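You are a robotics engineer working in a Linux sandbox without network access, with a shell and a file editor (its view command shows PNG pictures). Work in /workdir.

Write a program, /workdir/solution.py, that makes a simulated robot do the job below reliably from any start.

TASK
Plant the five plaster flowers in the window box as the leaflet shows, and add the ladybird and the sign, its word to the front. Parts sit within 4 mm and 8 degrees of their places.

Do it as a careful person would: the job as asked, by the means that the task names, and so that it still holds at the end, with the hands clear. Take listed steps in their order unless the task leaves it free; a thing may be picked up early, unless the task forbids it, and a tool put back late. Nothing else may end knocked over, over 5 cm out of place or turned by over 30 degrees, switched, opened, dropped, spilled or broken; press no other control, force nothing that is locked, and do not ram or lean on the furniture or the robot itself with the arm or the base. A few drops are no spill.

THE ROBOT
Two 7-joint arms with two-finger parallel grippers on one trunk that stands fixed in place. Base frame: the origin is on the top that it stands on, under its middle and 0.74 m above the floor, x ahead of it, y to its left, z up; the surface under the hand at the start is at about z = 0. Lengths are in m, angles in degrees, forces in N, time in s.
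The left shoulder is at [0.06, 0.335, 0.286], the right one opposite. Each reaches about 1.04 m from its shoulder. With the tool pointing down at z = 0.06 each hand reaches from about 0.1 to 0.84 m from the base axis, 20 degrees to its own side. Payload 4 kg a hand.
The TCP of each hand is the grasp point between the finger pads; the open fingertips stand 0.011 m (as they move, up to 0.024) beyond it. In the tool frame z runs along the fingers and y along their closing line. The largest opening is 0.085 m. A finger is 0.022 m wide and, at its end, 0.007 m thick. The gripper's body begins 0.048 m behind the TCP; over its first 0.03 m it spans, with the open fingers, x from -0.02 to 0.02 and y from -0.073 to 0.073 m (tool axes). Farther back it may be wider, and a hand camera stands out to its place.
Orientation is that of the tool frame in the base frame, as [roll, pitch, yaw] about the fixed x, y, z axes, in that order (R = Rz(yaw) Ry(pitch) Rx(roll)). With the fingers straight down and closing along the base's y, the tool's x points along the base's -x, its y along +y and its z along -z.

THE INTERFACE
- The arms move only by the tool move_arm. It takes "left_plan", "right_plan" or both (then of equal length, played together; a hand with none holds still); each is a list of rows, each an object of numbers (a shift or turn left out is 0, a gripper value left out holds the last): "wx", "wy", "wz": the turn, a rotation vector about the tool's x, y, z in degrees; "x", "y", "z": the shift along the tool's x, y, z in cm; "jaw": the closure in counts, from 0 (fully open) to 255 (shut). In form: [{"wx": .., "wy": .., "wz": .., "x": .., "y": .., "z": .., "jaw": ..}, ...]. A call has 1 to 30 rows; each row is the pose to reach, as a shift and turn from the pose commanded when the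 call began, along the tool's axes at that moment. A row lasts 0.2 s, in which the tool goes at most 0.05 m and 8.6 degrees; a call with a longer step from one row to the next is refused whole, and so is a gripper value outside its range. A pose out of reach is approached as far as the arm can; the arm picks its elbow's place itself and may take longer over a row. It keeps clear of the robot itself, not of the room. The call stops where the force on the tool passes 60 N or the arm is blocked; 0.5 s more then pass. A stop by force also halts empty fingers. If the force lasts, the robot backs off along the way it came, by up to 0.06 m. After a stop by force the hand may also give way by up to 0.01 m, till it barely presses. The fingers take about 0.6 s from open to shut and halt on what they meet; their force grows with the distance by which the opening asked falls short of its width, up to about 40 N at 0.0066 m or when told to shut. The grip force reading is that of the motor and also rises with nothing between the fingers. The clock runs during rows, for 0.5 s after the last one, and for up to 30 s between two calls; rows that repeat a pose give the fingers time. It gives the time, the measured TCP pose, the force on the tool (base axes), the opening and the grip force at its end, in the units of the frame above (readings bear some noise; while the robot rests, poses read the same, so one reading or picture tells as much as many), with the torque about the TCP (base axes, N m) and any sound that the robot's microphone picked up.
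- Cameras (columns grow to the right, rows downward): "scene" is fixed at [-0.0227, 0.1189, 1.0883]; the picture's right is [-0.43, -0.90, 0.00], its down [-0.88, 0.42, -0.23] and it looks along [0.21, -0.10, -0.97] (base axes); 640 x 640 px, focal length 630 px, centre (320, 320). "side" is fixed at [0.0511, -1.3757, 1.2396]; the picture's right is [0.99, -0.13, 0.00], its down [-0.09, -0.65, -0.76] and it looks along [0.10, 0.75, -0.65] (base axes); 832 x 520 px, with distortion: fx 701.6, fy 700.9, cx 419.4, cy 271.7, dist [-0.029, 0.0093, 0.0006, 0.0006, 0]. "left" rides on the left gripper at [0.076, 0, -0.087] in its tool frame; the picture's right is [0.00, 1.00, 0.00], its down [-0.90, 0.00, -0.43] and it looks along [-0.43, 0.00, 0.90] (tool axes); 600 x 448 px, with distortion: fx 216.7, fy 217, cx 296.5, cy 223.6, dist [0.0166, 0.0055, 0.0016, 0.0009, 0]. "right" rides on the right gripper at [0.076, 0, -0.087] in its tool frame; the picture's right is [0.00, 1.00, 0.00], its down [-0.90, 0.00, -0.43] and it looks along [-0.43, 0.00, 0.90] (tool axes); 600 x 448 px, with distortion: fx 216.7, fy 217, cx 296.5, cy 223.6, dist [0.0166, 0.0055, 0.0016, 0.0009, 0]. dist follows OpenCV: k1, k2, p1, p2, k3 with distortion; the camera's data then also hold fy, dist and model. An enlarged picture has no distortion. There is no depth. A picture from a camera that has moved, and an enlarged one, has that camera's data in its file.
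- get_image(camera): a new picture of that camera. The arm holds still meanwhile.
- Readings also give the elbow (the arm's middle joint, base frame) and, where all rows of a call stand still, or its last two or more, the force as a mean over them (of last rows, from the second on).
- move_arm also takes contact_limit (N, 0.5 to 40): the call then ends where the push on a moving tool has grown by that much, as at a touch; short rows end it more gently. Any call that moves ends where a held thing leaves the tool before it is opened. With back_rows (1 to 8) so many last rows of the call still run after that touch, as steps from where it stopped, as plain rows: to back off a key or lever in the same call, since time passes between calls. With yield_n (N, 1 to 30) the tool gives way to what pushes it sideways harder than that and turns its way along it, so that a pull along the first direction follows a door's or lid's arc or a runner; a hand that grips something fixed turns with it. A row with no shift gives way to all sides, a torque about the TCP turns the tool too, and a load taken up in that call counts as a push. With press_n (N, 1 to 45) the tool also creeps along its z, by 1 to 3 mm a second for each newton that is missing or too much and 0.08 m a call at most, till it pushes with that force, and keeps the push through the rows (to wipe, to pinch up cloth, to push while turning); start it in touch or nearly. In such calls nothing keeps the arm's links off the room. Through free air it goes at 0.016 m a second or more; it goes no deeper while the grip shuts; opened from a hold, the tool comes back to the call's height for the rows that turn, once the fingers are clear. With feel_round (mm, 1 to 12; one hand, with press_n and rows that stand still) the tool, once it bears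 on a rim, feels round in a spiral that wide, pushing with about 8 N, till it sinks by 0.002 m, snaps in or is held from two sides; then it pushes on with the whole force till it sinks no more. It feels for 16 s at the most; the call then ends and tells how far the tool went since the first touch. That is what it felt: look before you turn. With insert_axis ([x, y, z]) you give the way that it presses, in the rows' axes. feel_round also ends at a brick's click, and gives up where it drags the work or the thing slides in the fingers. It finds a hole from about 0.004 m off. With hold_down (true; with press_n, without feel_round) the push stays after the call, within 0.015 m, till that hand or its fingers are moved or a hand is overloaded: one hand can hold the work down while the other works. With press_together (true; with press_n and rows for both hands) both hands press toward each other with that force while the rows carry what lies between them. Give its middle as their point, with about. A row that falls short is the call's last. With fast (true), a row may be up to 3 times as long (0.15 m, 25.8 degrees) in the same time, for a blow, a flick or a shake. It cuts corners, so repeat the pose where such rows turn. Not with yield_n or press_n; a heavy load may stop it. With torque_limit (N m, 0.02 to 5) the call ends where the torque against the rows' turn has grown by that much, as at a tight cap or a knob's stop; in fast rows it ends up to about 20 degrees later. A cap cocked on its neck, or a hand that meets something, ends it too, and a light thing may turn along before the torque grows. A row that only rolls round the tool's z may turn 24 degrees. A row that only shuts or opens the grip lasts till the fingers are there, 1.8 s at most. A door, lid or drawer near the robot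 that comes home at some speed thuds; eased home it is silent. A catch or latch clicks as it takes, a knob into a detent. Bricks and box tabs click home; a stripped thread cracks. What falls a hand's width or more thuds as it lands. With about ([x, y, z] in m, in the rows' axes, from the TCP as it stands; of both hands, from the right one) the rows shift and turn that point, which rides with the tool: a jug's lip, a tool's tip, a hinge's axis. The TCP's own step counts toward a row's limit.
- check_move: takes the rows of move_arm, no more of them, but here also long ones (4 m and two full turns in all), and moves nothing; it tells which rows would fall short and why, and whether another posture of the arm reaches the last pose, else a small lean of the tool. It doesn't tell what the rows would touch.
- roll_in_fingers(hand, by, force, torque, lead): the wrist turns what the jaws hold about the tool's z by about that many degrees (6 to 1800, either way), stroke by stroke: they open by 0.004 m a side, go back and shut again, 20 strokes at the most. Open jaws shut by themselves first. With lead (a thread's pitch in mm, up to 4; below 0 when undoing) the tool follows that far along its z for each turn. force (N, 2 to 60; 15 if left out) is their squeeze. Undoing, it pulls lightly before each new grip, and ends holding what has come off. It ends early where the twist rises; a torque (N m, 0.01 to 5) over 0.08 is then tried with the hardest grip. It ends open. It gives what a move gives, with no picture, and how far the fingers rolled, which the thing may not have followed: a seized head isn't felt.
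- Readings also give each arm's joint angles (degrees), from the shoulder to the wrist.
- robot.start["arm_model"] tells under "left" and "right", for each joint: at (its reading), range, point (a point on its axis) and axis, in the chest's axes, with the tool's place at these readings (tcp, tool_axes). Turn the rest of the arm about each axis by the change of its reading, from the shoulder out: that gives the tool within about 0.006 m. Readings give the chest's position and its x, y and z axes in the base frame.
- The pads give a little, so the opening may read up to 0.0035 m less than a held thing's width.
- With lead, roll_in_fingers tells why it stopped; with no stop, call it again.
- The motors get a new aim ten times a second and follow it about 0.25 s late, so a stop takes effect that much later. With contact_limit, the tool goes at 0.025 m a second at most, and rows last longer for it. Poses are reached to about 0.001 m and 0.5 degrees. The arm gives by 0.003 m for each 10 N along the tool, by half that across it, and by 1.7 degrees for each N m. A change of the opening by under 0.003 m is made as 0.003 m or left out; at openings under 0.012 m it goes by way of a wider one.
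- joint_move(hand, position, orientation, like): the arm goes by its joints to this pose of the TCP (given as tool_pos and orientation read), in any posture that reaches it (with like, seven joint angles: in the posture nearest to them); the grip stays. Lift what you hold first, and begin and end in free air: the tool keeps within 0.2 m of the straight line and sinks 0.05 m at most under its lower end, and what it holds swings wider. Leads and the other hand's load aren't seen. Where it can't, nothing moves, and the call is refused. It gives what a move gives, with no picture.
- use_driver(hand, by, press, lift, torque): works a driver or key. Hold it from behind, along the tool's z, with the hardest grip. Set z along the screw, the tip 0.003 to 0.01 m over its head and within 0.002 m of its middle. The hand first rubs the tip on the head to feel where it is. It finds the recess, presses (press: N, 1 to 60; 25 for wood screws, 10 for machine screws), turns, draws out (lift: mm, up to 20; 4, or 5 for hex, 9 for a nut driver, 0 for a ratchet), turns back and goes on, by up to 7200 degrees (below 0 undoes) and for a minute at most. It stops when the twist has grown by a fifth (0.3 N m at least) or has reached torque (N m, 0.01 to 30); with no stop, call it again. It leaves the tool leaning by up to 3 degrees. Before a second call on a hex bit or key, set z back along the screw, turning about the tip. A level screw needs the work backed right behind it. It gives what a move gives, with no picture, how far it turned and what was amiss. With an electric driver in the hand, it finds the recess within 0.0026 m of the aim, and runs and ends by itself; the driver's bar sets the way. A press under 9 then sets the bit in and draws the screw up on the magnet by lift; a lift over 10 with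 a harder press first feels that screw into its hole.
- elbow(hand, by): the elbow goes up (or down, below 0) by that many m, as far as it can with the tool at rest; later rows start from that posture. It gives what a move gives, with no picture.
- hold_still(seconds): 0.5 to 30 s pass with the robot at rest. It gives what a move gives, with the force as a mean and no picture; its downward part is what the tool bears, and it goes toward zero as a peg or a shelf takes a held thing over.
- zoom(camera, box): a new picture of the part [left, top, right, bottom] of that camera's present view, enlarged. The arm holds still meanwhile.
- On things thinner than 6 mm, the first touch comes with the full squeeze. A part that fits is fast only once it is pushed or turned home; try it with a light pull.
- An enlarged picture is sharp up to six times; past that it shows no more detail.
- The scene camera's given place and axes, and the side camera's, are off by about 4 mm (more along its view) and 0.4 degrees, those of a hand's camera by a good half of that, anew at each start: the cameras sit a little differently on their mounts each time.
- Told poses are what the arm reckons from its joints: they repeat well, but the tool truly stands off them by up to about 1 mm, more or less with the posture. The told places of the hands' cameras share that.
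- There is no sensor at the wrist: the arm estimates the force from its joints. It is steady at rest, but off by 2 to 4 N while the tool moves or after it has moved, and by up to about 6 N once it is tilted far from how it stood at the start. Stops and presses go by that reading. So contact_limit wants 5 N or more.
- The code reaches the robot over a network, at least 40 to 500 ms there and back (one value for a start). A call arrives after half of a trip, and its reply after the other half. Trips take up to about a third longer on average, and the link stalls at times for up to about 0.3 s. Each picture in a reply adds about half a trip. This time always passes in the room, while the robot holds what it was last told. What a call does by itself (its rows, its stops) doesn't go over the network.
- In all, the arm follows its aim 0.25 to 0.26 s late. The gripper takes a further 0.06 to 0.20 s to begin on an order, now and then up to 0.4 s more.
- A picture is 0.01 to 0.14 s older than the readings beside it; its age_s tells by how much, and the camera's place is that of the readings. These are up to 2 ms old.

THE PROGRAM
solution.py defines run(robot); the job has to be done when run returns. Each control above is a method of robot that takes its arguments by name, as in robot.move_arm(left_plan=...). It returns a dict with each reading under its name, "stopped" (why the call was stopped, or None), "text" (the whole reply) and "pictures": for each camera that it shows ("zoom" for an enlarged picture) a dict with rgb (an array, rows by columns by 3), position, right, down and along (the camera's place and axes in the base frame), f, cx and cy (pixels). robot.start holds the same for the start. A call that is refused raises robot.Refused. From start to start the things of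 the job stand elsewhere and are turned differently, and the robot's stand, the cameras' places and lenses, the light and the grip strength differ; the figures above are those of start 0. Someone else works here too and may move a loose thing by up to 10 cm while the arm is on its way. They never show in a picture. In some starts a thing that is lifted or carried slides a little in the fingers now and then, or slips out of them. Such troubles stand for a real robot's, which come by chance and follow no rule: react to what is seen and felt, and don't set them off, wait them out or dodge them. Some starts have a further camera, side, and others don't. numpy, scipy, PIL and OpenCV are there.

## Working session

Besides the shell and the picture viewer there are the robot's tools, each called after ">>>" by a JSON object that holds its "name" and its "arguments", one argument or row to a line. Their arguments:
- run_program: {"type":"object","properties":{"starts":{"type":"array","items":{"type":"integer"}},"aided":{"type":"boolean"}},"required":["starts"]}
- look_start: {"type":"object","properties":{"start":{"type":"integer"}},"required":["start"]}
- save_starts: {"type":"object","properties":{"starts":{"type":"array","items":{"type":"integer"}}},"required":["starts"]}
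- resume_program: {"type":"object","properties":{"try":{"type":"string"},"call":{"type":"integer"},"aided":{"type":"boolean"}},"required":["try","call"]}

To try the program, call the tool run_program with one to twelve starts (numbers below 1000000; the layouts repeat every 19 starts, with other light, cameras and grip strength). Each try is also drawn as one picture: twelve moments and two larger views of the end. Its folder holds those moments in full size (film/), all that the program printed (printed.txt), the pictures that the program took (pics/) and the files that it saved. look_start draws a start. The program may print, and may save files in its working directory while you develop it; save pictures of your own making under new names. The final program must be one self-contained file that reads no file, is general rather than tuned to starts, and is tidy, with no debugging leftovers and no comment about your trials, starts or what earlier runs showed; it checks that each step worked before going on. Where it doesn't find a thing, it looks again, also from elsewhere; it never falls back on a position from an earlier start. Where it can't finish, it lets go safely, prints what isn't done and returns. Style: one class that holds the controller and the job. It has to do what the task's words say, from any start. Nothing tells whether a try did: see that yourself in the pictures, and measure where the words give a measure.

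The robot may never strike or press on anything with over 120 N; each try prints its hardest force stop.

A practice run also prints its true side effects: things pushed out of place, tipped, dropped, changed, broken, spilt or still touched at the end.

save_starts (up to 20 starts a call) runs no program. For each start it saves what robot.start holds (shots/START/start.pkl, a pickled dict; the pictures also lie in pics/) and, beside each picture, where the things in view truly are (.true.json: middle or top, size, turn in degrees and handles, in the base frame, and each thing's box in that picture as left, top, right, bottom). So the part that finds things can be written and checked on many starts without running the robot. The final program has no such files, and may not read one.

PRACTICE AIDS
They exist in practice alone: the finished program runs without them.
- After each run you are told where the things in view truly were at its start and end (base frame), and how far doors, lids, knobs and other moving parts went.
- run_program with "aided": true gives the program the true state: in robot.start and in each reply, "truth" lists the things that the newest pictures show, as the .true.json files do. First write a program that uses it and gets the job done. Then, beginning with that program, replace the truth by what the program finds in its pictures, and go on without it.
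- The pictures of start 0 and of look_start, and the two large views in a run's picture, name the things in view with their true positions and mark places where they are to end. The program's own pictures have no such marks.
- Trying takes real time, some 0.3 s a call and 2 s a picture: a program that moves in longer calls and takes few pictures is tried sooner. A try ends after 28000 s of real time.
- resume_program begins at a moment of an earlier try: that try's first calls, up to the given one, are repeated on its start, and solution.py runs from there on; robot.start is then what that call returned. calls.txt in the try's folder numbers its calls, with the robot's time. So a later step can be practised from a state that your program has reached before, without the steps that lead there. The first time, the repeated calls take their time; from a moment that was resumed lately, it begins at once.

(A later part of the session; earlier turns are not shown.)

```bash
cd /workdir && ls && wc -l src/*.py && cat src/a_base.py src/b_shapes.py
```

```text
a1.py
a2.py
a3.py
a4.py
a5.py
a6.py
a7.py
build.py
cal.pkl
cal14.pkl
e1.py
e2.py
e3.py
e4.py
e5.py
e6.py
e7.py
f1.txt
f2.txt
fake.py
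grid.py
heads.pkl
ikfit.py
lady.pkl
lg.sh
log.txt
m1.py
m10.py
m11.py
m2.py
m3.py
m4.py
m5.py
m6.py
m7.py
m8.py
m9.py
mont.py
off.py
pics
plan.pkl
runs
shots
show.py
solution.py
src
start0
t1.py
t2.py
t3.py
t4.py
tab.py
v
vis.py
xlib.py
   91 src/a_base.py
  114 src/b_shapes.py
  291 src/c_vision.py
  168 src/d_arm.py
  601 src/e_job.py
   94 src/z_dev.py
 1359 total
"""Plant the plaster window box: ladybird and sign, then stems, leaf pairs and flower heads.

The hand cameras are calibrated on the box's rings. Every part is found by its colour, located by
fitting a solid model to its outline, measured again in the fingers together with its seat, and
checked after it has been let go. Lengths are in metres, except in the models (millimetres).
"""
from types import SimpleNamespace

import cv2
import numpy as np
from scipy.interpolate import CubicSpline
from scipy.ndimage import binary_erosion, gaussian_filter1d
from scipy.spatial import cKDTree
from scipy.spatial.distance import cdist
from scipy.spatial.transform import Rotation

MM = 1e-3
DEG = np.pi / 180
UP = np.array([0.0, 0.0, 1.0])
HANDS = ('left', 'right')
CRUISE = 0.185    # the height at which hand and load pass over everything that is planted
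SPARE = 0.014     # how much wider than a part the jaws open
ENTRY = 0.005     # how far above its seat's mouth a part is lined up
# Where a hand can look from: a spot and the headings of its camera's side.
LOOKOUTS = [('right', 0.3, -0.05, (0, -90, 180, 90)), ('right', 0.42, -0.3, (45, 135, -90)), ('left', 0.3, 0.1, (0, 90, 180, -90)),
            ('left', 0.36, 0.3, (0, -45, 180)), ('right', 0.12, -0.07, (45, 135)), ('left', 0.12, 0.07, (-45, -135)),
            ('right', 0.25, -0.52, (0, -90)), ('left', 0.28, 0.5, (0, 45))]
inv, norm = np.linalg.inv, np.linalg.norm


# ---------------------------------------------------------------- frames

def frame(x=0.0, y=0.0, z=0.0, yaw=0.0, pitch=0.0, roll=0.0):
    pose = np.eye(4)
    pose[:3, :3] = Rotation.from_euler('xyz', [roll, pitch, yaw], degrees=True).as_matrix()
    pose[:3, 3] = x, y, z
    return pose


def nudge(change):
    """The frame for a shift and a rotation vector, six numbers in all."""
    pose = np.eye(4)
    pose[:3, :3] = cv2.Rodrigues(np.array(change[3:6], float))[0]
    pose[:3, 3] = change[:3]
    return pose


def gap(start, end):
    """The shift and rotation vector from one frame to another, in the axes of the first."""
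    step = inv(start) @ end
    return np.r_[step[:3, 3], Rotation.from_matrix(step[:3, :3]).as_rotvec()]


def carry(pose, points):
    return np.asarray(points) @ pose[:3, :3].T + pose[:3, 3]


def raised(pose, height):
    return frame(z=height) @ pose


def heading(pose):
    return np.arctan2(pose[1, 0], pose[0, 0]) / DEG


def close(first, second, distance, angle):
    change = gap(first, second)
    return norm(change[:3]) < distance and norm(change[3:]) < angle * DEG


def nearest(poses, to):
    """The pose that is turned least against another."""
    return max(poses, key=lambda pose: np.trace(pose[:3, :3].T @ to[:3, :3]))


def halfway(start, end):
    return start @ nudge(gap(start, end) / 2)


def line(start, end, step):
    """Poses along the straight way from one to another, without the first."""
    change = gap(start, end)
    count = int(max(norm(change[:3]) / step, norm(change[3:]) / (6 * DEG))) + 1
    return [start @ nudge(change * k / count) for k in range(1, count + 1)]


def wrap(angle, period=360):
    return (angle + period / 2) % period - period / 2


# ---------------------------------------------------------------- models

def circle(radius, x=0.0, y=0.0):
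    turn = np.arange(24) * 15 * DEG
    return np.c_[x + radius * np.cos(turn), y + radius * np.sin(turn)]


def oblong(length, width, x=0.0, y=0.0):
    return np.array([[1, 1], [-1, 1], [-1, -1], [1, -1]]) * [length / 2, width / 2] + [x, y]


def all_round(values):
    """Values at equal angles, smoothly refined to one every six degrees."""
    values = list(values)
    return CubicSpline(np.linspace(0, 60, len(values) + 1), values + values[:1], bc_type='periodic')(np.arange(60))


def rosette(radii, fold=1):
    """A smooth outline from radii at equal angles, repeated fold times round the origin."""
    turn = np.arange(60) * 6 * DEG
    return all_round(list(radii) * fold)[:, None] * np.c_[np.cos(turn), np.sin(turn)]


def loft(material, outline, *levels):
    """An outline drawn up through levels, each a height or a (height, scale)."""
    levels = [level if isinstance(level, tuple) else (level, 1) for level in levels]
    return material, MM * np.array([np.c_[outline * scale, np.full(len(outline), z)] for z, scale in levels])


def thicken(rings, axis):
    """Put points between those of a loft, so that none is over 5 mm from the next."""
    rings = np.moveaxis(rings, axis, 0)
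    rings = np.concatenate([rings, rings[:1]]) if axis else rings
    rows = [np.linspace(a, b, int(norm(a - b, axis=1).max() / 0.005) + 1, endpoint=False) for a, b in zip(rings, rings[1:])]
    return np.moveaxis(np.concatenate(rows + [rings[-1:]]), 0, axis)


def solid(*pieces):
    """Lofts listed from the bottom up, with points all over their sides."""
    skin = np.vstack([thicken(thicken(rings, 0), 1).reshape(-1, 3) for _, rings in pieces])
    return SimpleNamespace(pieces=pieces, skin=skin, middle=(skin.min(0) + skin.max(0)) / 2)


def moved(shape, pose):
    """The pieces of a solid, set at a pose."""
    return [(material, carry(pose, rings)) for material, rings in shape.pieces]


def kind(name, colour, fold, pivot, reach, *pieces, foot=()):
    """A sort of part. It looks the same fold times in a turn, and is gripped at the height pivot with the
    fingertips reaching that much farther. Its foot is hidden while it stands in a socket."""
    return SimpleNamespace(name=name, colour=colour, fold=fold, pivot=pivot * MM, reach=reach * MM,
                           shape=solid(*foot, *pieces), shown=solid(*pieces))


def head(name, colour, fold, radii, *levels):
    return kind(name, colour, fold, 16, 9, loft('green', circle(12.4), (0, .92), 1, 11),
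                loft(colour, rosette(radii, fold), 11, *levels))


def stem(name, length):
    return kind(name, 'green', 24, length - 13, 15, loft('green', circle(5), 27, 42.3), loft('green', circle(8), 42.3, 52.3),
                loft('green', circle(5), 52.3, length - 1, (length, .8)), foot=[loft('green', circle(5), (0, .8), 1, 27)])


DAISY = [21.0, 20.8, 20.2, 18.3, 16.0, 15.0, 16.0, 18.3, 20.2, 20.8]
YELLOW = head('yellow daisy', 'yellow', 6, DAISY, 19, (21.7, .843))
PINK = head('pink daisy', 'pink', 6, DAISY, 19, (21.7, .843))
STAR = head('blue star', 'blue', 5, [15.0, 16.5, 19.2, 21.7, 19.2, 16.5, 15.0, 14.0, 13.5, 13.3, 13.5, 14.0], 20, (21.3, .927))
ROSE = head('red rose', 'red', 1,
            [18.1, 17.5, 17.2, 17.5, 18.3, 19.6, 21.0, 21.6, 21.6, 20.8, 19.3, 16.6, 15.2, 17.1, 19.6,
             20.7, 21.4, 21.3, 20.5, 19.4, 18.3, 17.6, 17.2, 17.4, 18.1, 19.5, 21.3, 21.7, 20.6, 19.3], 19.5, (20.5, .97))
BUD_TOP = all_round([23.9, 21.7, 22.8, 22.3, 21.4, 23.4, 21.7, 21.1, 22.2, 23.3])
BUD = head('purple bud', 'purple', 1,
           [17.9, 18.0, 18.4, 19.1, 20.2, 21.4, 22.0, 20.8, 19.4, 18.5, 18.1, 18.1, 18.6, 19.5, 20.6,
            21.7, 22.0, 21.2, 19.3, 17.1, 15.1, 14.6, 15.6, 19.8, 23.9, 22.1, 20.1, 19.4, 19.0, 18.1], BUD_TOP - 1, (BUD_TOP, .97))
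SHORT, MEDIUM, LONG = stem('short stem', 88), stem('medium stem', 114), stem('long stem', 140)
BLADE = np.array([[8, 5], [11, 6.9], [15, 8], [19, 7.8], [23, 6.2], [26, 3.5], [28.2, 0]])
BLADE = np.vstack([BLADE, BLADE[-2::-1] * [1, -1]])
LEAF = kind('leaf pair', 'green', 2, 8.5, 5.5, loft('green', circle(10.5), (0, .9), 1, 12.4, (13, .95)),
            loft('green', BLADE, 6.7, 11.1), loft('green', -BLADE, 6.7, 11.1))
SHELL = rosette([15.4, 15.7, 16.4, 16.9, 17.5, 17.0, 17.0, 18.1, 17.1, 16.2, 15.3, 15.2, 15.5, 16.0, 16.5, 16.9, 16.3, 15.7, 15.4, 15.2])
DOTS = [(2.3, -6.2, 5.3), (2.6, -6.8, -3.8), (2.6, 0.5, -8.3), (2.1, 5.6, 6.7), (2.1, 6.0, -1.2)]
LADYBIRD = kind('ladybird', 'red', 1, 10, 6, loft('black', SHELL, 0, 7), loft('red', SHELL, 7, 13, (15.3, .955), (18.5, .7)),
                *[loft('black', circle(*dot), 19.3) for dot in DOTS])
SIGN = kind('sign', 'white', 1, 28, 10,
            loft('white', oblong(63.6, 10), (11, (.843, .9)), (12.5, (.953, 1)), 16, 36, (39.5, (.953, 1)), (41, (.843, .9))),
            foot=[loft('white', oblong(49.6, 10), (0, (.98, .9)), 0.5, 11)])

ROW = [-120, -60, 0, 60, 120]
PLANTER = solid(loft('clay', oblong(299, 110.6), 0, 40.5), loft('soil', oblong(289, 100.6), 40),
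                loft('clay', oblong(53.3, 13.5, -60, -36), 40),
                *[loft('ring', circle(11.15, x, 22), 40) for x in ROW], *[loft('hole', circle(6.6, x, 22), 40) for x in ROW])
PEG = solid(loft('white', circle(5), 0, 5, (6, .8)))
RACK = solid(loft('wood', oblong(140, 200), 0, 35))
POST = solid(loft('steel', circle(50), 0, 50), loft('steel', circle(32), 50, 80), loft('steel', oblong(180, 70, -20), 80, 100))

# What stands in the rack, and where.
BAYS = [(kind, frame(x * MM, y * MM, z * MM)) for kind, x, y, z in [
    (LONG, -35, 72, 8), (MEDIUM, -35, 22, 8), (MEDIUM, 35, 72, 8), (SHORT, 35, 22, 8), (SHORT, 0, -23.3, 8), (SIGN, 0, -73.5, 24)]]


def leaflet():
    """The steps in their order: the part, its place in the planter, how deep it goes in or on, and the stem it goes on."""
    def step(kind, x, y, z, depth, yaw=0, host=None):
        return SimpleNamespace(kind=kind, place=frame(x * MM, y * MM, z * MM, yaw), depth=depth * MM, host=host, part=None)

    lengths, heads = [88, 114, 140, 114, 88], [YELLOW, BUD, ROSE, STAR, PINK]
    stems = [step(kind, x, 22, 16, 24) for kind, x in zip([SHORT, MEDIUM, LONG, MEDIUM, SHORT], ROW)]
    return [step(LADYBIRD, 87.8, -29.6, 40, 6, -4.4), step(SIGN, -60, -36, 29, 11), *[stems[k] for k in (2, 1, 3, 0, 4)],
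            *[step(LEAF, ROW[k], 22, 68.3, lengths[k] - 52.3, 35, stems[k]) for k in (2, 1, 3, 0, 4)],
            *[step(heads[k], ROW[k], 22, lengths[k] + 5, 11, 0, stems[k]) for k in (0, 4, 1, 3, 2)]]
```

```bash
cd /workdir && cat src/c_vision.py
```

```text
# ---------------------------------------------------------------- pictures

# Each material is a stretch in the plane (share of red, share of blue), from light to shade.
COLOURS = {
    'table': (.305, .345, .270, .375), 'white': (.322, .342, .345, .315),
    'soil': (.362, .300, .390, .272), 'wood': (.395, .255, .440, .210),
    'clay': (.450, .240, .540, .165), 'red': (.550, .220, .730, .110),
    'yellow': (.430, .160, .520, .070), 'ring': (.335, .272, .340, .240),
    'green': (.268, .268, .280, .190), 'pink': (.385, .338, .430, .312),
    'purple': (.335, .410, .300, .480), 'blue': (.210, .460, .130, .550),
    'steel': (.318, .352, .290, .392)}
TABLE_TINT = np.exp([-0.27, 0.0, 0.01])


def colour_tables():
    """For each material, how surely each of 256 x 256 chromaticities belongs to it."""
    grid = (np.indices((256, 256)).reshape(2, -1).T + 0.5) / 256
    far = {}
    for name, ends in COLOURS.items():
        start, way = np.array(ends[:2]), np.subtract(ends[2:], ends[:2])
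        far[name] = norm(grid - start - np.clip((grid - start) @ way / (way @ way), 0, 1)[:, None] * way, axis=1)
    return {name: np.float32(0.5 + 0.5 * np.tanh((np.min([far[o] for o in far if o != name], 0) - far[name]) / 0.016))
            for name in far}


MEMBERSHIP = colour_tables()


def white_balance(rgb):
    """Channel gains that give the table top its usual tint."""
    hue, saturation, value = cv2.split(cv2.cvtColor(rgb, cv2.COLOR_RGB2HSV))
    table = (hue > 75) & (hue < 105) & (saturation > 30) & (value > 60)
    if table.mean() < 0.03:
        return np.ones(3)
    tint = np.median(rgb[table], axis=0)
    return TABLE_TINT * tint[1] / tint


def make_view(picture, gains, mount):
    """A picture as a pinhole view. mount is the camera's true frame in its told frame."""
    rgb = np.ascontiguousarray(picture['rgb'], np.uint8)
    focal, centre = picture['f'], np.array([picture['cx'], picture['cy']]) - 0.5
    if picture.get('dist') is not None:
        lens = np.array([[focal, 0, centre[0]], [0, picture.get('fy', focal), centre[1]], [0, 0, 1]])
        pinhole = np.array([[focal, 0, centre[0]], [0, focal, centre[1]], [0, 0, 1]])
        rgb = cv2.undistort(rgb, lens, np.array(picture['dist'], float), None, pinhole)
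    told = np.eye(4)
    left, _, right = np.linalg.svd(np.array([picture['right'], picture['down'], picture['along']]).T)
    told[:3, :3], told[:3, 3] = left @ right, picture['position']
    light = cv2.GaussianBlur(np.float32(rgb * gains), (0, 0), 0.7) + 4
    share = np.uint16(255.99 * light / light.sum(2, keepdims=True))
    return SimpleNamespace(rgb=rgb, code=share[..., 0] * 256 + share[..., 2], focal=focal, centre=centre,
                           size=np.array(rgb.shape[1::-1]), told=told, pose=told @ mount, sure={})


def likeness(view, colour):
    """How surely each pixel shows that material, from 0 to 1."""
    if colour not in view.sure:
        view.sure[colour] = MEMBERSHIP[colour][view.code]
        if colour in ('white', 'table'):
            view.sure[colour] *= np.clip((view.rgb[..., 1] - np.float32(40)) / 20, 0, 1)
    return view.sure[colour]


def pixels(view, local):
    """Where points given in the camera's own frame fall in the picture."""
    return local[..., :2] / np.maximum(local[..., 2:], 1e-3) * view.focal + view.centre


def project(view, points):
    return pixels(view, carry(inv(view.pose), points))


def sight(view, spots):
    """The directions, in the camera's frame, in which these pixels look."""
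    flat = (np.asarray(spots, float) - view.centre) / view.focal
    return np.concatenate([flat, np.ones(flat.shape[:-1] + (1,))], -1)


def on_level(view, spots, height):
    ways = sight(view, spots) @ view.pose[:3, :3].T
    return view.pose[:3, 3] + ways * (height - view.pose[2, 3]) / ways[..., 2:]


def sample(image, spots, outside=0.0):
    spots = np.float32(spots)
    return cv2.remap(image, spots[..., 0], spots[..., 1], cv2.INTER_LINEAR, borderValue=outside)


def draw(view, shape, local, colour, corner, size, scale):
    """The visible area of one material of a solid, in a window of the picture."""
    canvas = np.zeros((int(size[1] * scale), int(size[0] * scale)), np.uint8)
    from_above = inv(local)[2, 3] > shape.middle[2]
    for material, rings in shape.pieces if from_above else shape.pieces[::-1]:
        spots = np.int32(np.round(np.clip((pixels(view, carry(local, rings)) - corner) * scale, -2e4, 2e4) * 16))
        after, value = np.roll(spots, 1, axis=1), int(material == colour)
        for ring in spots:
            cv2.fillPoly(canvas, [ring], value, shift=4)
        for side in np.stack([spots[:-1], after[:-1], after[1:], spots[1:]], 2).reshape(-1, 4, 2):
            cv2.fillConvexPoly(canvas, side, value, shift=4)
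    return canvas


def window(view, shape, local, margin):
    """The corner and size of the part of the picture that holds a solid."""
    spots = pixels(view, carry(local, shape.skin))
    low = np.clip(np.floor(spots.min(0) - margin), 0, view.size - 2).astype(int)
    return low, np.clip(np.ceil(spots.max(0) + margin), low + 2, view.size).astype(int) - low


def border(view, shape, local, colour):
    """Points on the predicted border of a material: pixels, outward normals, places on the solid."""
    corner, size = window(view, shape, local, 4)
    scale = float(np.clip(500 / size.max(), 1, 5))
    canvas = draw(view, shape, local, colour, corner, size, scale)
    spots, normals = [np.zeros((0, 2))], [np.zeros((0, 2))]
    for line in cv2.findContours(canvas, cv2.RETR_LIST, cv2.CHAIN_APPROX_NONE)[0]:
        if len(line) > 20:
            line = line[:, 0].astype(float)
            way = gaussian_filter1d(line, 3, axis=0, order=1, mode='wrap')[::4]
            spots.append(gaussian_filter1d(line, 1.5, axis=0, mode='wrap')[::4] / scale + corner)
            normals.append(way[:, ::-1] * [-1, 1] / (norm(way, axis=1, keepdims=True) + 1e-9))
    spots, normals = np.vstack(spots), np.vstack(normals)
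    inside = ((spots > 4) & (spots < view.size - 5)).all(1)
    spots, normals, skin = spots[inside], normals[inside], carry(local, shape.skin)
    depth = skin[cKDTree(pixels(view, skin)).query(spots)[1], 2]
    return spots, normals, carry(inv(local), sight(view, spots) * depth[:, None])


def find_edges(view, colour, spots, normals, reach):
    """How far along each normal the material really ends (pixels), and whether it ends there at all."""
    steps = np.arange(-2 * int(reach) - 10, 2 * int(reach) + 11) / 2
    lines = spots[:, None] + normals[:, None] * steps[:, None]
    sure = sample(likeness(view, colour), lines)
    slope = norm(gaussian_filter1d(sample(np.float32(view.rgb), lines), 1.5, axis=1, order=1), axis=2)[:, 5:-5]
    drop, steps = np.clip(sure[:, :-10] - sure[:, 10:], 0, 1), steps[5:-5]
    best = (slope * drop * np.exp(-(steps / (reach + 2)) ** 2)).argmax(1)
    weight = (slope * drop) ** 2 * (abs(steps - steps[best, None]) <= 2) + 1e-12
    rows = np.arange(len(spots))
    return weight @ steps / weight.sum(1), (drop[rows, best] > 0.3) & (slope[rows, best] > 1)


def refine(sights, places, spread, reach):
    """Fit numbers to the edges in pictures.

    sights lists (view, solid, material); places(numbers) gives each solid's frame in its camera;
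    spread tells how far each number may lie from zero, reach how far off the edges may be at first.
    Returns the numbers and, for each sight, the share of its border that was confirmed.
    A further number takes up how much thicker or thinner the light makes everything look.
    """
    spread = np.r_[spread, 0.15 * MM]
    scaled, noise = np.zeros(len(spread)), 0.25 * MM
    for reach in np.geomspace(reach, 0.7 * MM, 5):
        marks = []
        for (view, shape, colour), local in zip(sights, places((scaled * spread)[:-1])):
            spots, normals, anchors = border(view, shape, local, colour)
            grain = carry(local, anchors)[:, 2] / view.focal
            shift, found = np.zeros(0), np.zeros(0, bool)
            if len(spots):
                shift, found = find_edges(view, colour, spots, normals, max(reach / np.median(grain), 1))
            marks.append((view, anchors[found], normals[found], (spots + normals * shift[:, None])[found],
                          grain[found], len(spots)))

        def misses(values):
            return [((pixels(view, carry(local, anchors)) - edges) * normals).sum(1) * grain + values[-1] * spread[-1]
                    for (view, anchors, normals, edges, grain, _), local in zip(marks, places((values * spread)[:-1]))]

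        for _ in range(3):
            miss = np.concatenate(misses(scaled))
            slopes = np.array([np.concatenate(misses(scaled + step)) - miss for step in np.eye(len(spread)) * 1e-3]) / 1e-3
            weight = 1 / (1 + (miss / max(reach / 3, noise)) ** 2) ** 2 / noise ** 2
            weight *= min(1, 30 * len(sights) / max(len(miss), 1))
            scaled -= np.linalg.solve((slopes * weight) @ slopes.T + np.eye(len(spread)), (slopes * weight) @ miss + scaled)
    confirmed = [np.sum(abs(miss) < np.maximum(0.6 * MM, mark[4])) / max(mark[5], 1)
                 for miss, mark in zip(misses(scaled), marks)]
    return (scaled * spread)[:-1], confirmed


def fit(view, shape, colours, pose, spread, reach, about=None):
    """A solid's pose from its edges, and the confirmed share of them. spread is in the axes of about."""
    about = pose if about is None else about
    seen, rest = inv(view.pose) @ about, inv(about) @ pose
    change, shares = refine([(view, shape, colour) for colour in colours],
                            lambda values: [seen @ nudge(values) @ rest] * len(colours), spread, reach)
    return about @ nudge(change) @ rest, max(shares)


def in_sight(view, shape, pose):
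    """The share of a solid that lies within the picture."""
    spots = project(view, carry(pose, shape.skin))
    return ((spots > 2) & (spots < view.size - 3)).all(1).mean()


def overlap(view, shape, colours, pose, reach):
    """Slide a solid's outline over a picture by up to reach: how well it covers its colours at best, and its pose there."""
    local, middle = inv(view.pose) @ pose, carry(pose, shape.middle)
    distance = carry(local, shape.middle)[2]
    if distance < 0.03 or in_sight(view, shape, pose) < 0.3:
        return 0.0, pose
    size = window(view, shape, local, 2)[1]
    scale = min(2, 90 / size.max())
    halo, slack = int(0.2 * size.min() * scale) + 2, int(reach * view.focal / distance * scale)
    corner, size = window(view, shape, local, 2)
    corner, size, score = corner - halo / scale, size + 2 * halo / scale, 0
    for colour in colours:
        outline = draw(view, shape, local, colour, corner, size, scale)
        around = cv2.dilate(outline, cv2.getStructuringElement(cv2.MORPH_ELLIPSE, (2 * halo + 1,) * 2)) - outline
        area = cv2.warpAffine(likeness(view, colour), np.c_[np.eye(2) * scale, slack - corner * scale],
                              (outline.shape[1] + 2 * slack, outline.shape[0] + 2 * slack))
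        inside, outside = (cv2.matchTemplate(area, np.float32(mask), cv2.TM_CCORR) for mask in (outline, around))
        score = score + inside / (outline.sum() + outside + 1) / len(colours)
    _, best, _, spot = cv2.minMaxLoc(score)
    there = on_level(view, project(view, middle) + (np.array(spot) - slack) / scale, middle[2])
    return best, frame(*(there - middle)) @ pose


def recognise(view, shape, colours, pose, turns, reach):
    """Find a standing thing near a pose, turned by about one of turns: its pose, its overlap and the confirmed share of its edges."""
    def best_first(tries):
        return [pose for _, pose in sorted(tries, key=lambda found: -found[0])]

    span = np.ptp(shape.skin, axis=0).max()
    start = pose @ frame(*shape.middle * [1, 1, 0])
    tries = best_first(overlap(view, shape, colours, start @ frame(yaw=turn) @ inv(start) @ pose, reach) for turn in turns)
    results = []
    for pose in tries[:4]:
        pose = overlap(view, shape, colours, pose, span / 8)[1]
        pose, share = fit(view, shape, colours, pose, [.005, .005, 0, 0, 0, .15], 2 * MM + span / 50)
        results.append((pose, overlap(view, shape, colours, pose, 0)[0], share))
    return max(results, key=lambda result: result[1] + result[2] / 2)


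def patches(view, colour, height, least, most):
    """Patches of a colour whose area at that height lies within bounds: the middle of each, and how much table surrounds it."""
    count, labels, boxes, middles = cv2.connectedComponentsWithStats(np.uint8(likeness(view, colour) > 0.5))
    found = []
    for k in np.flatnonzero(boxes[1:, 4] > 20) + 1:
        middle, right, below = on_level(view, middles[k] + [[0, 0], [1, 0], [0, 1]], height)
        area = boxes[k, 4] * norm(np.cross(right - middle, below - middle))
        if least < area < most and carry(inv(view.pose), middle)[2] > 0 and norm(middle[:2] - [0.25, 0]) < 0.75:
            inner = cv2.dilate(np.uint8(labels == k), np.ones((7, 7)))
            found.append((middle, likeness(view, 'table')[cv2.dilate(inner, np.ones((7, 7))) > inner].mean()))
    return found


def lettering(view, pose):
    """The share of letters on that face of the sign which is turned to the camera, and whether it is taken for the front."""
    front = carry(inv(pose), view.pose[:3, 3])[1] < 0
    x, z = np.meshgrid(np.arange(-22, 22, 0.3), np.arange(20, 34, 0.3))
    face = sample(np.float32(view.rgb[..., 1]), project(view, carry(pose, MM * np.stack([x, 0 * x + (-5 if front else 5), z], -1))))
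    face = cv2.GaussianBlur(face, (0, 0), 1)
    return (face < 0.88 * cv2.morphologyEx(face, cv2.MORPH_CLOSE, np.ones((1, 13)))).mean(), front


def faces_away(view, pose):
    """Whether the sign's word is on the other face than this pose has it."""
    letters, front = lettering(view, pose)
    return (letters > 0.04) != front


GRID = np.stack(np.meshgrid(np.arange(-0.12, 0.84, 0.008), np.arange(-0.72, 0.76, 0.008),
                            np.arange(0, 0.27, 0.015), indexing='ij'), -1)


def seen_through(views):
    """Which points of GRID are known to be empty, because a camera sees the table through them."""
    empty = np.zeros(GRID.shape[:3], bool)
    for view in views:
        table = cv2.medianBlur(np.float32(likeness(view, 'table') > 0.7), 5)
        spots = np.clip(project(view, GRID), -9, 9999).reshape(len(GRID), -1, 2)
        empty |= sample(table, spots).reshape(empty.shape) > 0.9
    return empty


def table_ends(views):
    """The x and the y at which the table top ends, at the walls behind and on the left."""
    top = cv2.morphologyEx(np.uint8(seen_through(views)[..., 0]), cv2.MORPH_OPEN, np.ones((5, 5)))
    return GRID[top.sum(1) > 25][-1, 0, 0, 0], GRID[0, top.sum(0) > 25][-1, 0, 1]


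def other_things(views, known):
    """Points on whatever else may stand on the table. It is taken to be low in front and to lean back, like the leaflet."""
    filled = ~seen_through(views)
    ground = filled[..., 0] & (cKDTree(known[:, :2]).query(GRID[:, :, 0, :2])[0] > 0.016)
    ground = cv2.morphologyEx(np.uint8(ground), cv2.MORPH_OPEN, np.ones((3, 3))) > 0
    x = GRID[:, :, 0, 0]
    behind = x - np.maximum.accumulate(np.where(ground, x[0], x))
    filled &= ground[..., None] & (GRID[..., 2] < 0.05 + 2.5 * behind[..., None])
    return GRID[filled & ~binary_erosion(filled, border_value=1)]
```

```bash
cd /workdir && cat src/d_arm.py src/z_dev.py
```

```text
# ---------------------------------------------------------------- the arms

def other(hand):
    return HANDS[hand == 'left']


def arm_model(start, hand):
    model = SimpleNamespace(**{name: np.array(values, float) for name, values in start['arm_model'][hand].items()})
    model.axis /= norm(model.axis, axis=1, keepdims=True)
    model.chest, model.tool = frame(*start['chest position']), frame(*model.tcp)
    model.tool[:3, :3] = Rotation.from_matrix(model.tool_axes.T).as_matrix()
    return model


def chain(model, angles):
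    """For rows of joint angles: the frames of the tool, and the points and axes of the joints."""
    pose, points, axes = np.tile(model.chest, (len(angles), 1, 1)), [], []
    for point, axis, turn in zip(model.point, model.axis, (angles - model.at).T):
        points.append(pose[:, :3, :3] @ point + pose[:, :3, 3])
        axes.append(pose[:, :3, :3] @ axis)
        step = np.tile(np.eye(4), (len(angles), 1, 1))
        step[:, :3, :3] = Rotation.from_rotvec(turn[:, None] * axis, degrees=True).as_matrix()
        step[:, :3, 3] = point - step[:, :3, :3] @ point
        pose = pose @ step
    return pose @ model.tool, np.stack(points, 1), np.stack(axes, 1)


def follow(model, angles, goals, swivel=True):
    """Joint angles that bring the tool to the goals by the shortest way, and what each posture costs (inf if it won't do)."""
    angles, going = np.array(angles, float), np.arange(len(goals))
    for _ in range(25):
        tools, points, axes = chain(model, angles[going])
        miss = np.c_[goals[going, :3, 3] - tools[:, :3, 3],
                     Rotation.from_matrix(goals[going, :3, :3] @ tools[:, :3, :3].transpose(0, 2, 1)).as_rotvec()]
        slopes = np.concatenate([np.cross(axes, tools[:, None, :3, 3] - points), axes], 2)
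        slopes[:, 2] *= swivel
        step = (slopes @ np.linalg.solve(slopes.transpose(0, 2, 1) @ slopes + 1e-4 * np.eye(6), miss[..., None]))[..., 0]
        angles[going] += step / np.maximum(1, abs(step).max(1, keepdims=True) / 0.25) / DEG
        going = going[norm(miss, axis=1) > 0.001]
        if not len(going):
            break
    margin = np.minimum(angles - model.range[:, 0] - [0, 0, 130, 15, 50, 0, 0], model.range[:, 1] - angles - [0, 0, 130, 0, 50, 0, 0])
    cost = np.where(margin.min(1) < 2.5, np.inf, (np.clip(1 - margin / 14, 0, 1) ** 2).sum(1) * 2)
    cost[going] = np.inf
    return angles, cost


def upright_posture(model, goals):
    """Joint angles with the elbow straight up for each goal, and their costs."""
    wrist = goals[:, :3, 3] - 0.31 * goals[:, :3, 2] - model.point[0]
    bearing, yaw = np.arctan2(wrist[:, 1], wrist[:, 0]) / DEG, np.arctan2(goals[:, 1, 0], goals[:, 0, 0]) / DEG
    angles = np.tile([0.0, 25, 0, 100, 0, 55, 0], (len(goals), 1))
    angles[:, [0, 6]] = np.sign(model.axis[0, 2]) * np.c_[bearing, wrap(yaw - bearing)]
    return follow(model, wrap(follow(model, angles, goals, False)[0]), goals, False)


def balls(start, end, radius, count=8):
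    """A rod as a row of balls (x, y, z, radius)."""
    return np.c_[np.linspace(start, end, count), np.full(count, radius)]


def arm_balls(model, angles):
    """Upper arm, forearm and hand, with some room to spare."""
    tools, points, _ = chain(model, np.array([angles], float))
    shoulder, elbow, wrist = points[0, [1, 3, 5]]
    return np.vstack([balls(shoulder, elbow, 0.07), balls(elbow, wrist, 0.065),
                      balls(wrist, carry(tools[0], [0, 0, -0.04]), 0.065), balls(*carry(tools[0], [[0, 0, -0.08], [0.05, 0, -0.11]]), 0.085, 2)])


def fingertip(width):
    """How far the fingertips stand beyond the TCP at an opening."""
    return np.sqrt(0.05715 ** 2 - (width / 2 - 0.0049) ** 2) - 0.0325


def hand_boxes(width, load=None):
    """The half of the hand on its +y side as boxes (middle, half size): the finger first, the load last."""
    side, tip = width / 2 / MM, fingertip(width) / MM
    bounds = MM * np.array([
        [-11, side, tip - 38, 11, side + 12, tip], [-14, side, tip - 46, 14, side + 24, tip - 28],
        [-20, side, tip - 62, 20, side + 34, tip - 42], [-20, 14, -95, 20, 70, tip - 58], [-20, 0, -100, 20, 40, -47],
        [-55, 0, -122, 20, 18, -78], [20, 0, -116, 97, 20, -78], [-38, 0, -140, 38, 38, -95],
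        [35, 0, -170, 78, 45, -135], [-47, 0, -360, 47, 47, -140]])
    if load is not None:
        bounds = np.vstack([bounds, np.r_[load.min(0) * [1, 0, 1], load[:, 0].max(), abs(load[:, 1]).max(), load[:, 2].max()]])
    return np.c_[bounds[:, 3:] + bounds[:, :3], bounds[:, 3:] - bounds[:, :3]] / 2


HAND = hand_boxes(0.085)


def farthest(tool, boxes, way):
    """How far the hand stands out in a direction of the base frame."""
    local = way @ tool[:3, :3]
    local[1] = abs(local[1])
    return way @ tool[:3, 3] + (boxes[:, :3] @ local + boxes[:, 3:] @ abs(local)).max()


def clearance(tool, boxes, things):
    """The least distance from the hand to things given as balls, 20 mm at the most."""
    local = (things[:, :3] - tool[:3, 3]) @ tool[:3, :3]
    local[:, 1] = abs(local[:, 1])
    close = (np.maximum(local - (boxes[:, :3] + boxes[:, 3:]).max(0), (boxes[:, :3] - boxes[:, 3:]).min(0) - local).max(1)
             < things[:, 3] + 0.02)
    beyond = abs(local[close, None] - boxes[:, :3]) - boxes[:, 3:]
    return (norm(np.maximum(beyond, 0), axis=2) + np.minimum(beyond.max(2), 0) - things[close, 3:]).min(initial=0.02)


def at_cruise(tool, boxes):
    """The tool, raised so that hand and load pass over the flowers."""
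    return raised(tool, max(0, CRUISE + farthest(tool, boxes, -UP)))


def make_grip(kind, pose, width, cost=0.0):
    """A way to hold a part: pose is the tool's frame in the part's."""
    return SimpleNamespace(pose=pose, width=width, cost=cost,
                           boxes=hand_boxes(width + SPARE, carry(inv(pose), kind.shape.skin)))


def grips(kind):
    """All grips in which the pads meet a part at opposite places, with the tool leaning by up to 45 degrees."""
    band = kind.shape.skin[kind.shape.skin[:, 2] > kind.pivot - kind.reach]
    found = []
    for turn in np.arange(0, 360 / kind.fold, 18 if kind is STAR else 15):
        x, y, _ = carry(frame(yaw=-turn), band).T
        x, y = x[abs(x) < 0.0115], y[abs(x) < 0.0115]
        width, (first, second) = np.ptp(y), (x[y > y.max() - 0.5 * MM], x[y < y.min() + 0.5 * MM])
        skew = max(first.min(), second.min()) - min(first.max(), second.max())
        if skew > 0.03 * width or kind is SIGN and turn % 180 != 90:
            continue
        wobble = max(0, 1 - max(np.ptp(first), np.ptp(second)) / 0.012) * (width / 0.04) ** 2
        for lean in (0, -15, 15, -30, 30, -45, 45):
            reach = min(kind.reach, (kind.pivot - 2.5 * MM - 0.011 * abs(np.sin(lean * DEG))) / np.cos(lean * DEG))
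            pose = (frame(z=kind.pivot, yaw=turn) @ frame(y=(y.max() + y.min()) / 2, roll=180)
                    @ frame(pitch=lean) @ frame(z=reach - fingertip(width)))
            found.append(make_grip(kind, pose, width, (lean / 30) ** 2 + abs(lean) / 60 + wobble + 0.3 * (skew > 0)))
    return found


def make_route(hand, grip, place, depth, host):
    """The tool's way to a part at a place: from high down to near, along the fingers to entry, and straight down to low."""
    way = place[:3, 2] if place[2, 2] > 0.99 else UP
    low = place @ grip.pose
    entry = frame(*way * (depth + ENTRY)) @ low
    near = entry @ frame(z=-0.06)
    return SimpleNamespace(hand=hand, grip=grip, place=place, depth=depth, host=host, way=way, low=low, entry=entry, near=near,
                           high=at_cruise(near, grip.boxes), postures=[], cost=0.0, crowding=None)


def early_release(route):
    """How far short of its end a route has to stop, so that the stem between the fingers keeps off the palm."""
    if route.host:
        stem = np.pad(carry(route.host.pose, route.host.kind.shape.skin), ((0, 0), (0, 1)))
        for height in np.arange(0, route.depth, 0.002):
            if clearance(raised(route.low, height), route.grip.boxes[3:len(HAND)], stem) > 0.003:
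                return height
    return 0.0


def turns(kind):
    """The turns at which to try a part's outline."""
    return [0] if kind.fold == 24 else [-6, 0, 6] if kind is SIGN else np.arange(0, 360 / kind.fold, 10)


def alike(kind, pose):
    """All poses in which a part looks as it does in this one."""
    return [pose @ frame(yaw=turn) for turn in np.arange(kind.fold) * 360 / kind.fold]


import os, pickle, time, builtins, traceback
np.set_printoptions(precision=2, suppress=True, linewidth=200)
cv2.setNumThreads(1)
_log = open('log.txt', 'w', buffering=1)
_now = dict(n=0, t=0, view=None, box=None)
def log(*a): builtins.print(f"{_now['n']:4d} {_now['t']:6.1f}", *a, file=_log)
def print(*a):
    log('**', *a); builtins.print(f"{_now['n']} {_now['t']:.0f}s", *a)
def _mm(g): return '(' + ' '.join(f'{v:.1f}' for v in g[:3] * 1e3) + ' | ' + ' '.join(f'{v:.1f}' for v in g[3:] / DEG) + ')'
def _pose(p): return 'None' if p is None else f'[{p[0,3]*1e3:.1f} {p[1,3]*1e3:.1f} {p[2,3]*1e3:.1f} y{heading(p):.1f} lean{np.degrees(np.arccos(np.clip(abs(p[2,2]),0,1))):.1f}]'
def _pack(reply):
    r = dict(reply); r['pictures'] = {k: {**p, 'rgb': cv2.imencode('.png', np.ascontiguousarray(p['rgb']), [cv2.IMWRITE_PNG_COMPRESSION, 1])[1]} for k, p in (reply.get('pictures') or {}).items()}
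    return r
class _Rec:
    def __init__(s, robot):
        s.r, s.start, s.Refused = robot, robot.start, robot.Refused
        s.f = None
        if s.f: pickle.dump(('start', {}, _pack(robot.start)), s.f)
    def __getattr__(s, name):
        def call(**k):
            try: r = getattr(s.r, name)(**k)
            except s.Refused as e:
                log('REFUSED', name, e)
                if s.f: pickle.dump((name, k, str(e)), s.f)
                raise
            if s.f: pickle.dump((name, k, _pack(r)), s.f); s.f.flush()
            _now['n'] += 1; _now['t'] = r.get('time', _now['t'])
            h = k.get('hand') or ('left' if 'left_plan' in k else 'right' if 'right_plan' in k else None)
            if h:
                extra = [l.replace('the force on the tool changed by as much as was asked; the commanded pose now lies on the row\'s line, as far along as the tool got', 'TOUCH') for l in r['text'].split('\n') if l and not l.startswith(('left', 'right', 'chest', 'time'))]
                what = 'jm' if name == 'joint_move' else 'jaw' if 'jaw' in k[h + '_plan'][0] else 'feel' if 'contact_limit' in k else 'ROUND' if 'feel_round' in k else 'mv'
                log('   ', what, h[0], np.array(r[h + '_tool_pos']) * 1e3, r[h + '_orientation'], 'q', np.int32(np.round(r[h + '_joint angles'])), 'F', r[h + '_wrist_force'], f"w {r[h + '_width']*1e3:.1f}", r[h + '_grasp_force'], *extra)
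            return r
        return call
_fits = []
_fit = fit
def fit(view, shape, colours, pose, spread, reach, about=None):
    out = _fit(view, shape, colours, pose, spread, reach, about); _fits.append((view, shape, colours, *out)); return out
def _show(tag):
    os.makedirs('ov', exist_ok=True)
    for view in {id(f[0]): f[0] for f in _fits}.values():
        im = view.rgb[..., ::-1].copy(); best = {}
        for f in _fits:
            if f[0] is view and f[4] >= best.get(id(f[1]), (0,) * 5)[4] - .03: best[id(f[1])] = f
        for k, (_, shape, colours, pose, share) in enumerate(best.values()):
            for col in colours:
                for p in border(view, shape, inv(view.pose) @ pose, col)[0][::2]:
                    cv2.circle(im, tuple(np.int32(p * 16)), 12, (255, 0, 255) if col not in ('pink', 'purple', 'red') else (0, 255, 255), -1, cv2.LINE_AA, 4)
            cv2.putText(im, f'{colours[0]} {share:.2f}', (4, 34 + 16 * k), 0, .5, (0, 255, 255), 1)
        cv2.putText(im, f"{_now['n']} {tag}", (4, 16), 0, .5, (0, 255, 255), 1)
        cv2.imwrite(f"ov/{_now['n']:04d}_{tag}.jpg", im)
def _wrap(name, after, show=None):
    f = getattr(WindowBox, name)
    def g(self, *a, **k):
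        if show and name != 'measure_place': _fits.clear()
        pre = SimpleNamespace(grip=self.grip, planter=self.planter.pose, poses={id(p): p.pose for p in self.parts}, fits=len(_fits))
        try: out = f(self, *a, **k)
        except RuntimeError:
            if show: _show(show + '_fail')
            raise
        after(self, out, pre, *a, **k)
        if show and name != 'measure_load': _show(show)
        return out
    setattr(WindowBox, name, g)
def _sh(pre): return [round(float(f[4]), 2) for f in _fits[pre.fits:]][-6:]
_wrap('measure', lambda s, o, pre, part, hand: log('measure', part.kind.name, o, _pose(part.pose), _mm(gap(pre.poses[id(part)], part.pose)), _sh(pre)), 'measure')
_wrap('measure_load', lambda s, o, pre, view: log('load', _mm(gap(inv(pre.grip.pose), inv(s.grip.pose))), 'tool axes', _mm(gap(pre.grip.pose, s.grip.pose)), _sh(pre)), 'hover')
_ml = WindowBox.measure_load
def _measure_load(self, view):
    kind, tool = self.held.kind, self.tools[self.hand]
    pose = tool @ inv(self.grip.pose); pads = tool @ frame(z=carry(inv(self.grip.pose), [0, 0, kind.pivot])[2])
    p, sh = _fit(view, kind.shape, [kind.colour], pose, [0.006, 0.002, 0.006, 0.03, 0.1, 0.1], 3 * MM, pads)
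    log('loose', kind.name, _mm(gap(pads, p @ inv(pose) @ pads)), f'{sh:.2f}')
    pickle.dump(dict(kind=kind.name, told=view.told, pose=view.pose, focal=view.focal, centre=view.centre, tool=tool, grip=self.grip.pose, gains=self.gains[self.hand]), open(f"hover{_now['n']}.pkl", 'wb'))
    return _ml(self, view)
WindowBox.measure_load = _measure_load
_wrap('measure_place', lambda s, o, pre, view, step: log('place', _pose(o), 'planter', _pose(s.planter.pose), 'rel', None if o is None else _mm(gap(pre.planter @ step.place, o)), _sh(pre)), 'hover')
_wrap('planter_stands', lambda s, o, pre, hand: log('stands', o, _sh(pre)), 'stands')
_wrap('lower', lambda s, o, pre, route: log('LOWER', o, 'off', _mm(gap(route.place, s.tools[route.hand] @ inv(route.grip.pose))), 'early', early_release(route)))
_wrap('spot', lambda s, o, pre, thing, views: log('spot', thing.name, o, _pose(thing.pose)))
_wrap('calibrate', lambda s, o, pre, hand: log('calibrated', hand, len(o), _mm(gap(np.eye(4), s.mounts[hand])), _pose(s.planter.pose)))
_wrap('scan', lambda s, o, pre, camera: log('scan', camera, [p.kind.name + _pose(p.pose) for p in s.parts if p.pose is not None and pre.poses[id(p)] is None], 'missing', [p.kind.name for p in s.missing()]), 'scan')
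_wrap('cheapest', lambda s, o, pre, plans: log('plan', f'{o[0]:.2f}', o[1] and (o[1].hand, _pose(o[1].low), f'w {o[1].grip.width*1e3:.0f} tight {o[1].crowding:.2f}')))
_co = WindowBox.carry_out
def _carry_out(self, step):
    log('=====', step.kind.name, f'x {step.place[0,3]*1e3:.0f} cpu {time.process_time():.0f}'); _co(self, step)
    if step.part: log('done', step.kind.name, _mm(gap(self.planter.pose @ step.place, step.part.pose)))
WindowBox.carry_out = _carry_out
def run(robot):
    box = _now['box'] = WindowBox(_Rec(robot)); log('walls', box.walls)
    try: box.run()
    except Exception:
        log(traceback.format_exc()); raise
    log(f'cpu {time.process_time():.0f}')
```

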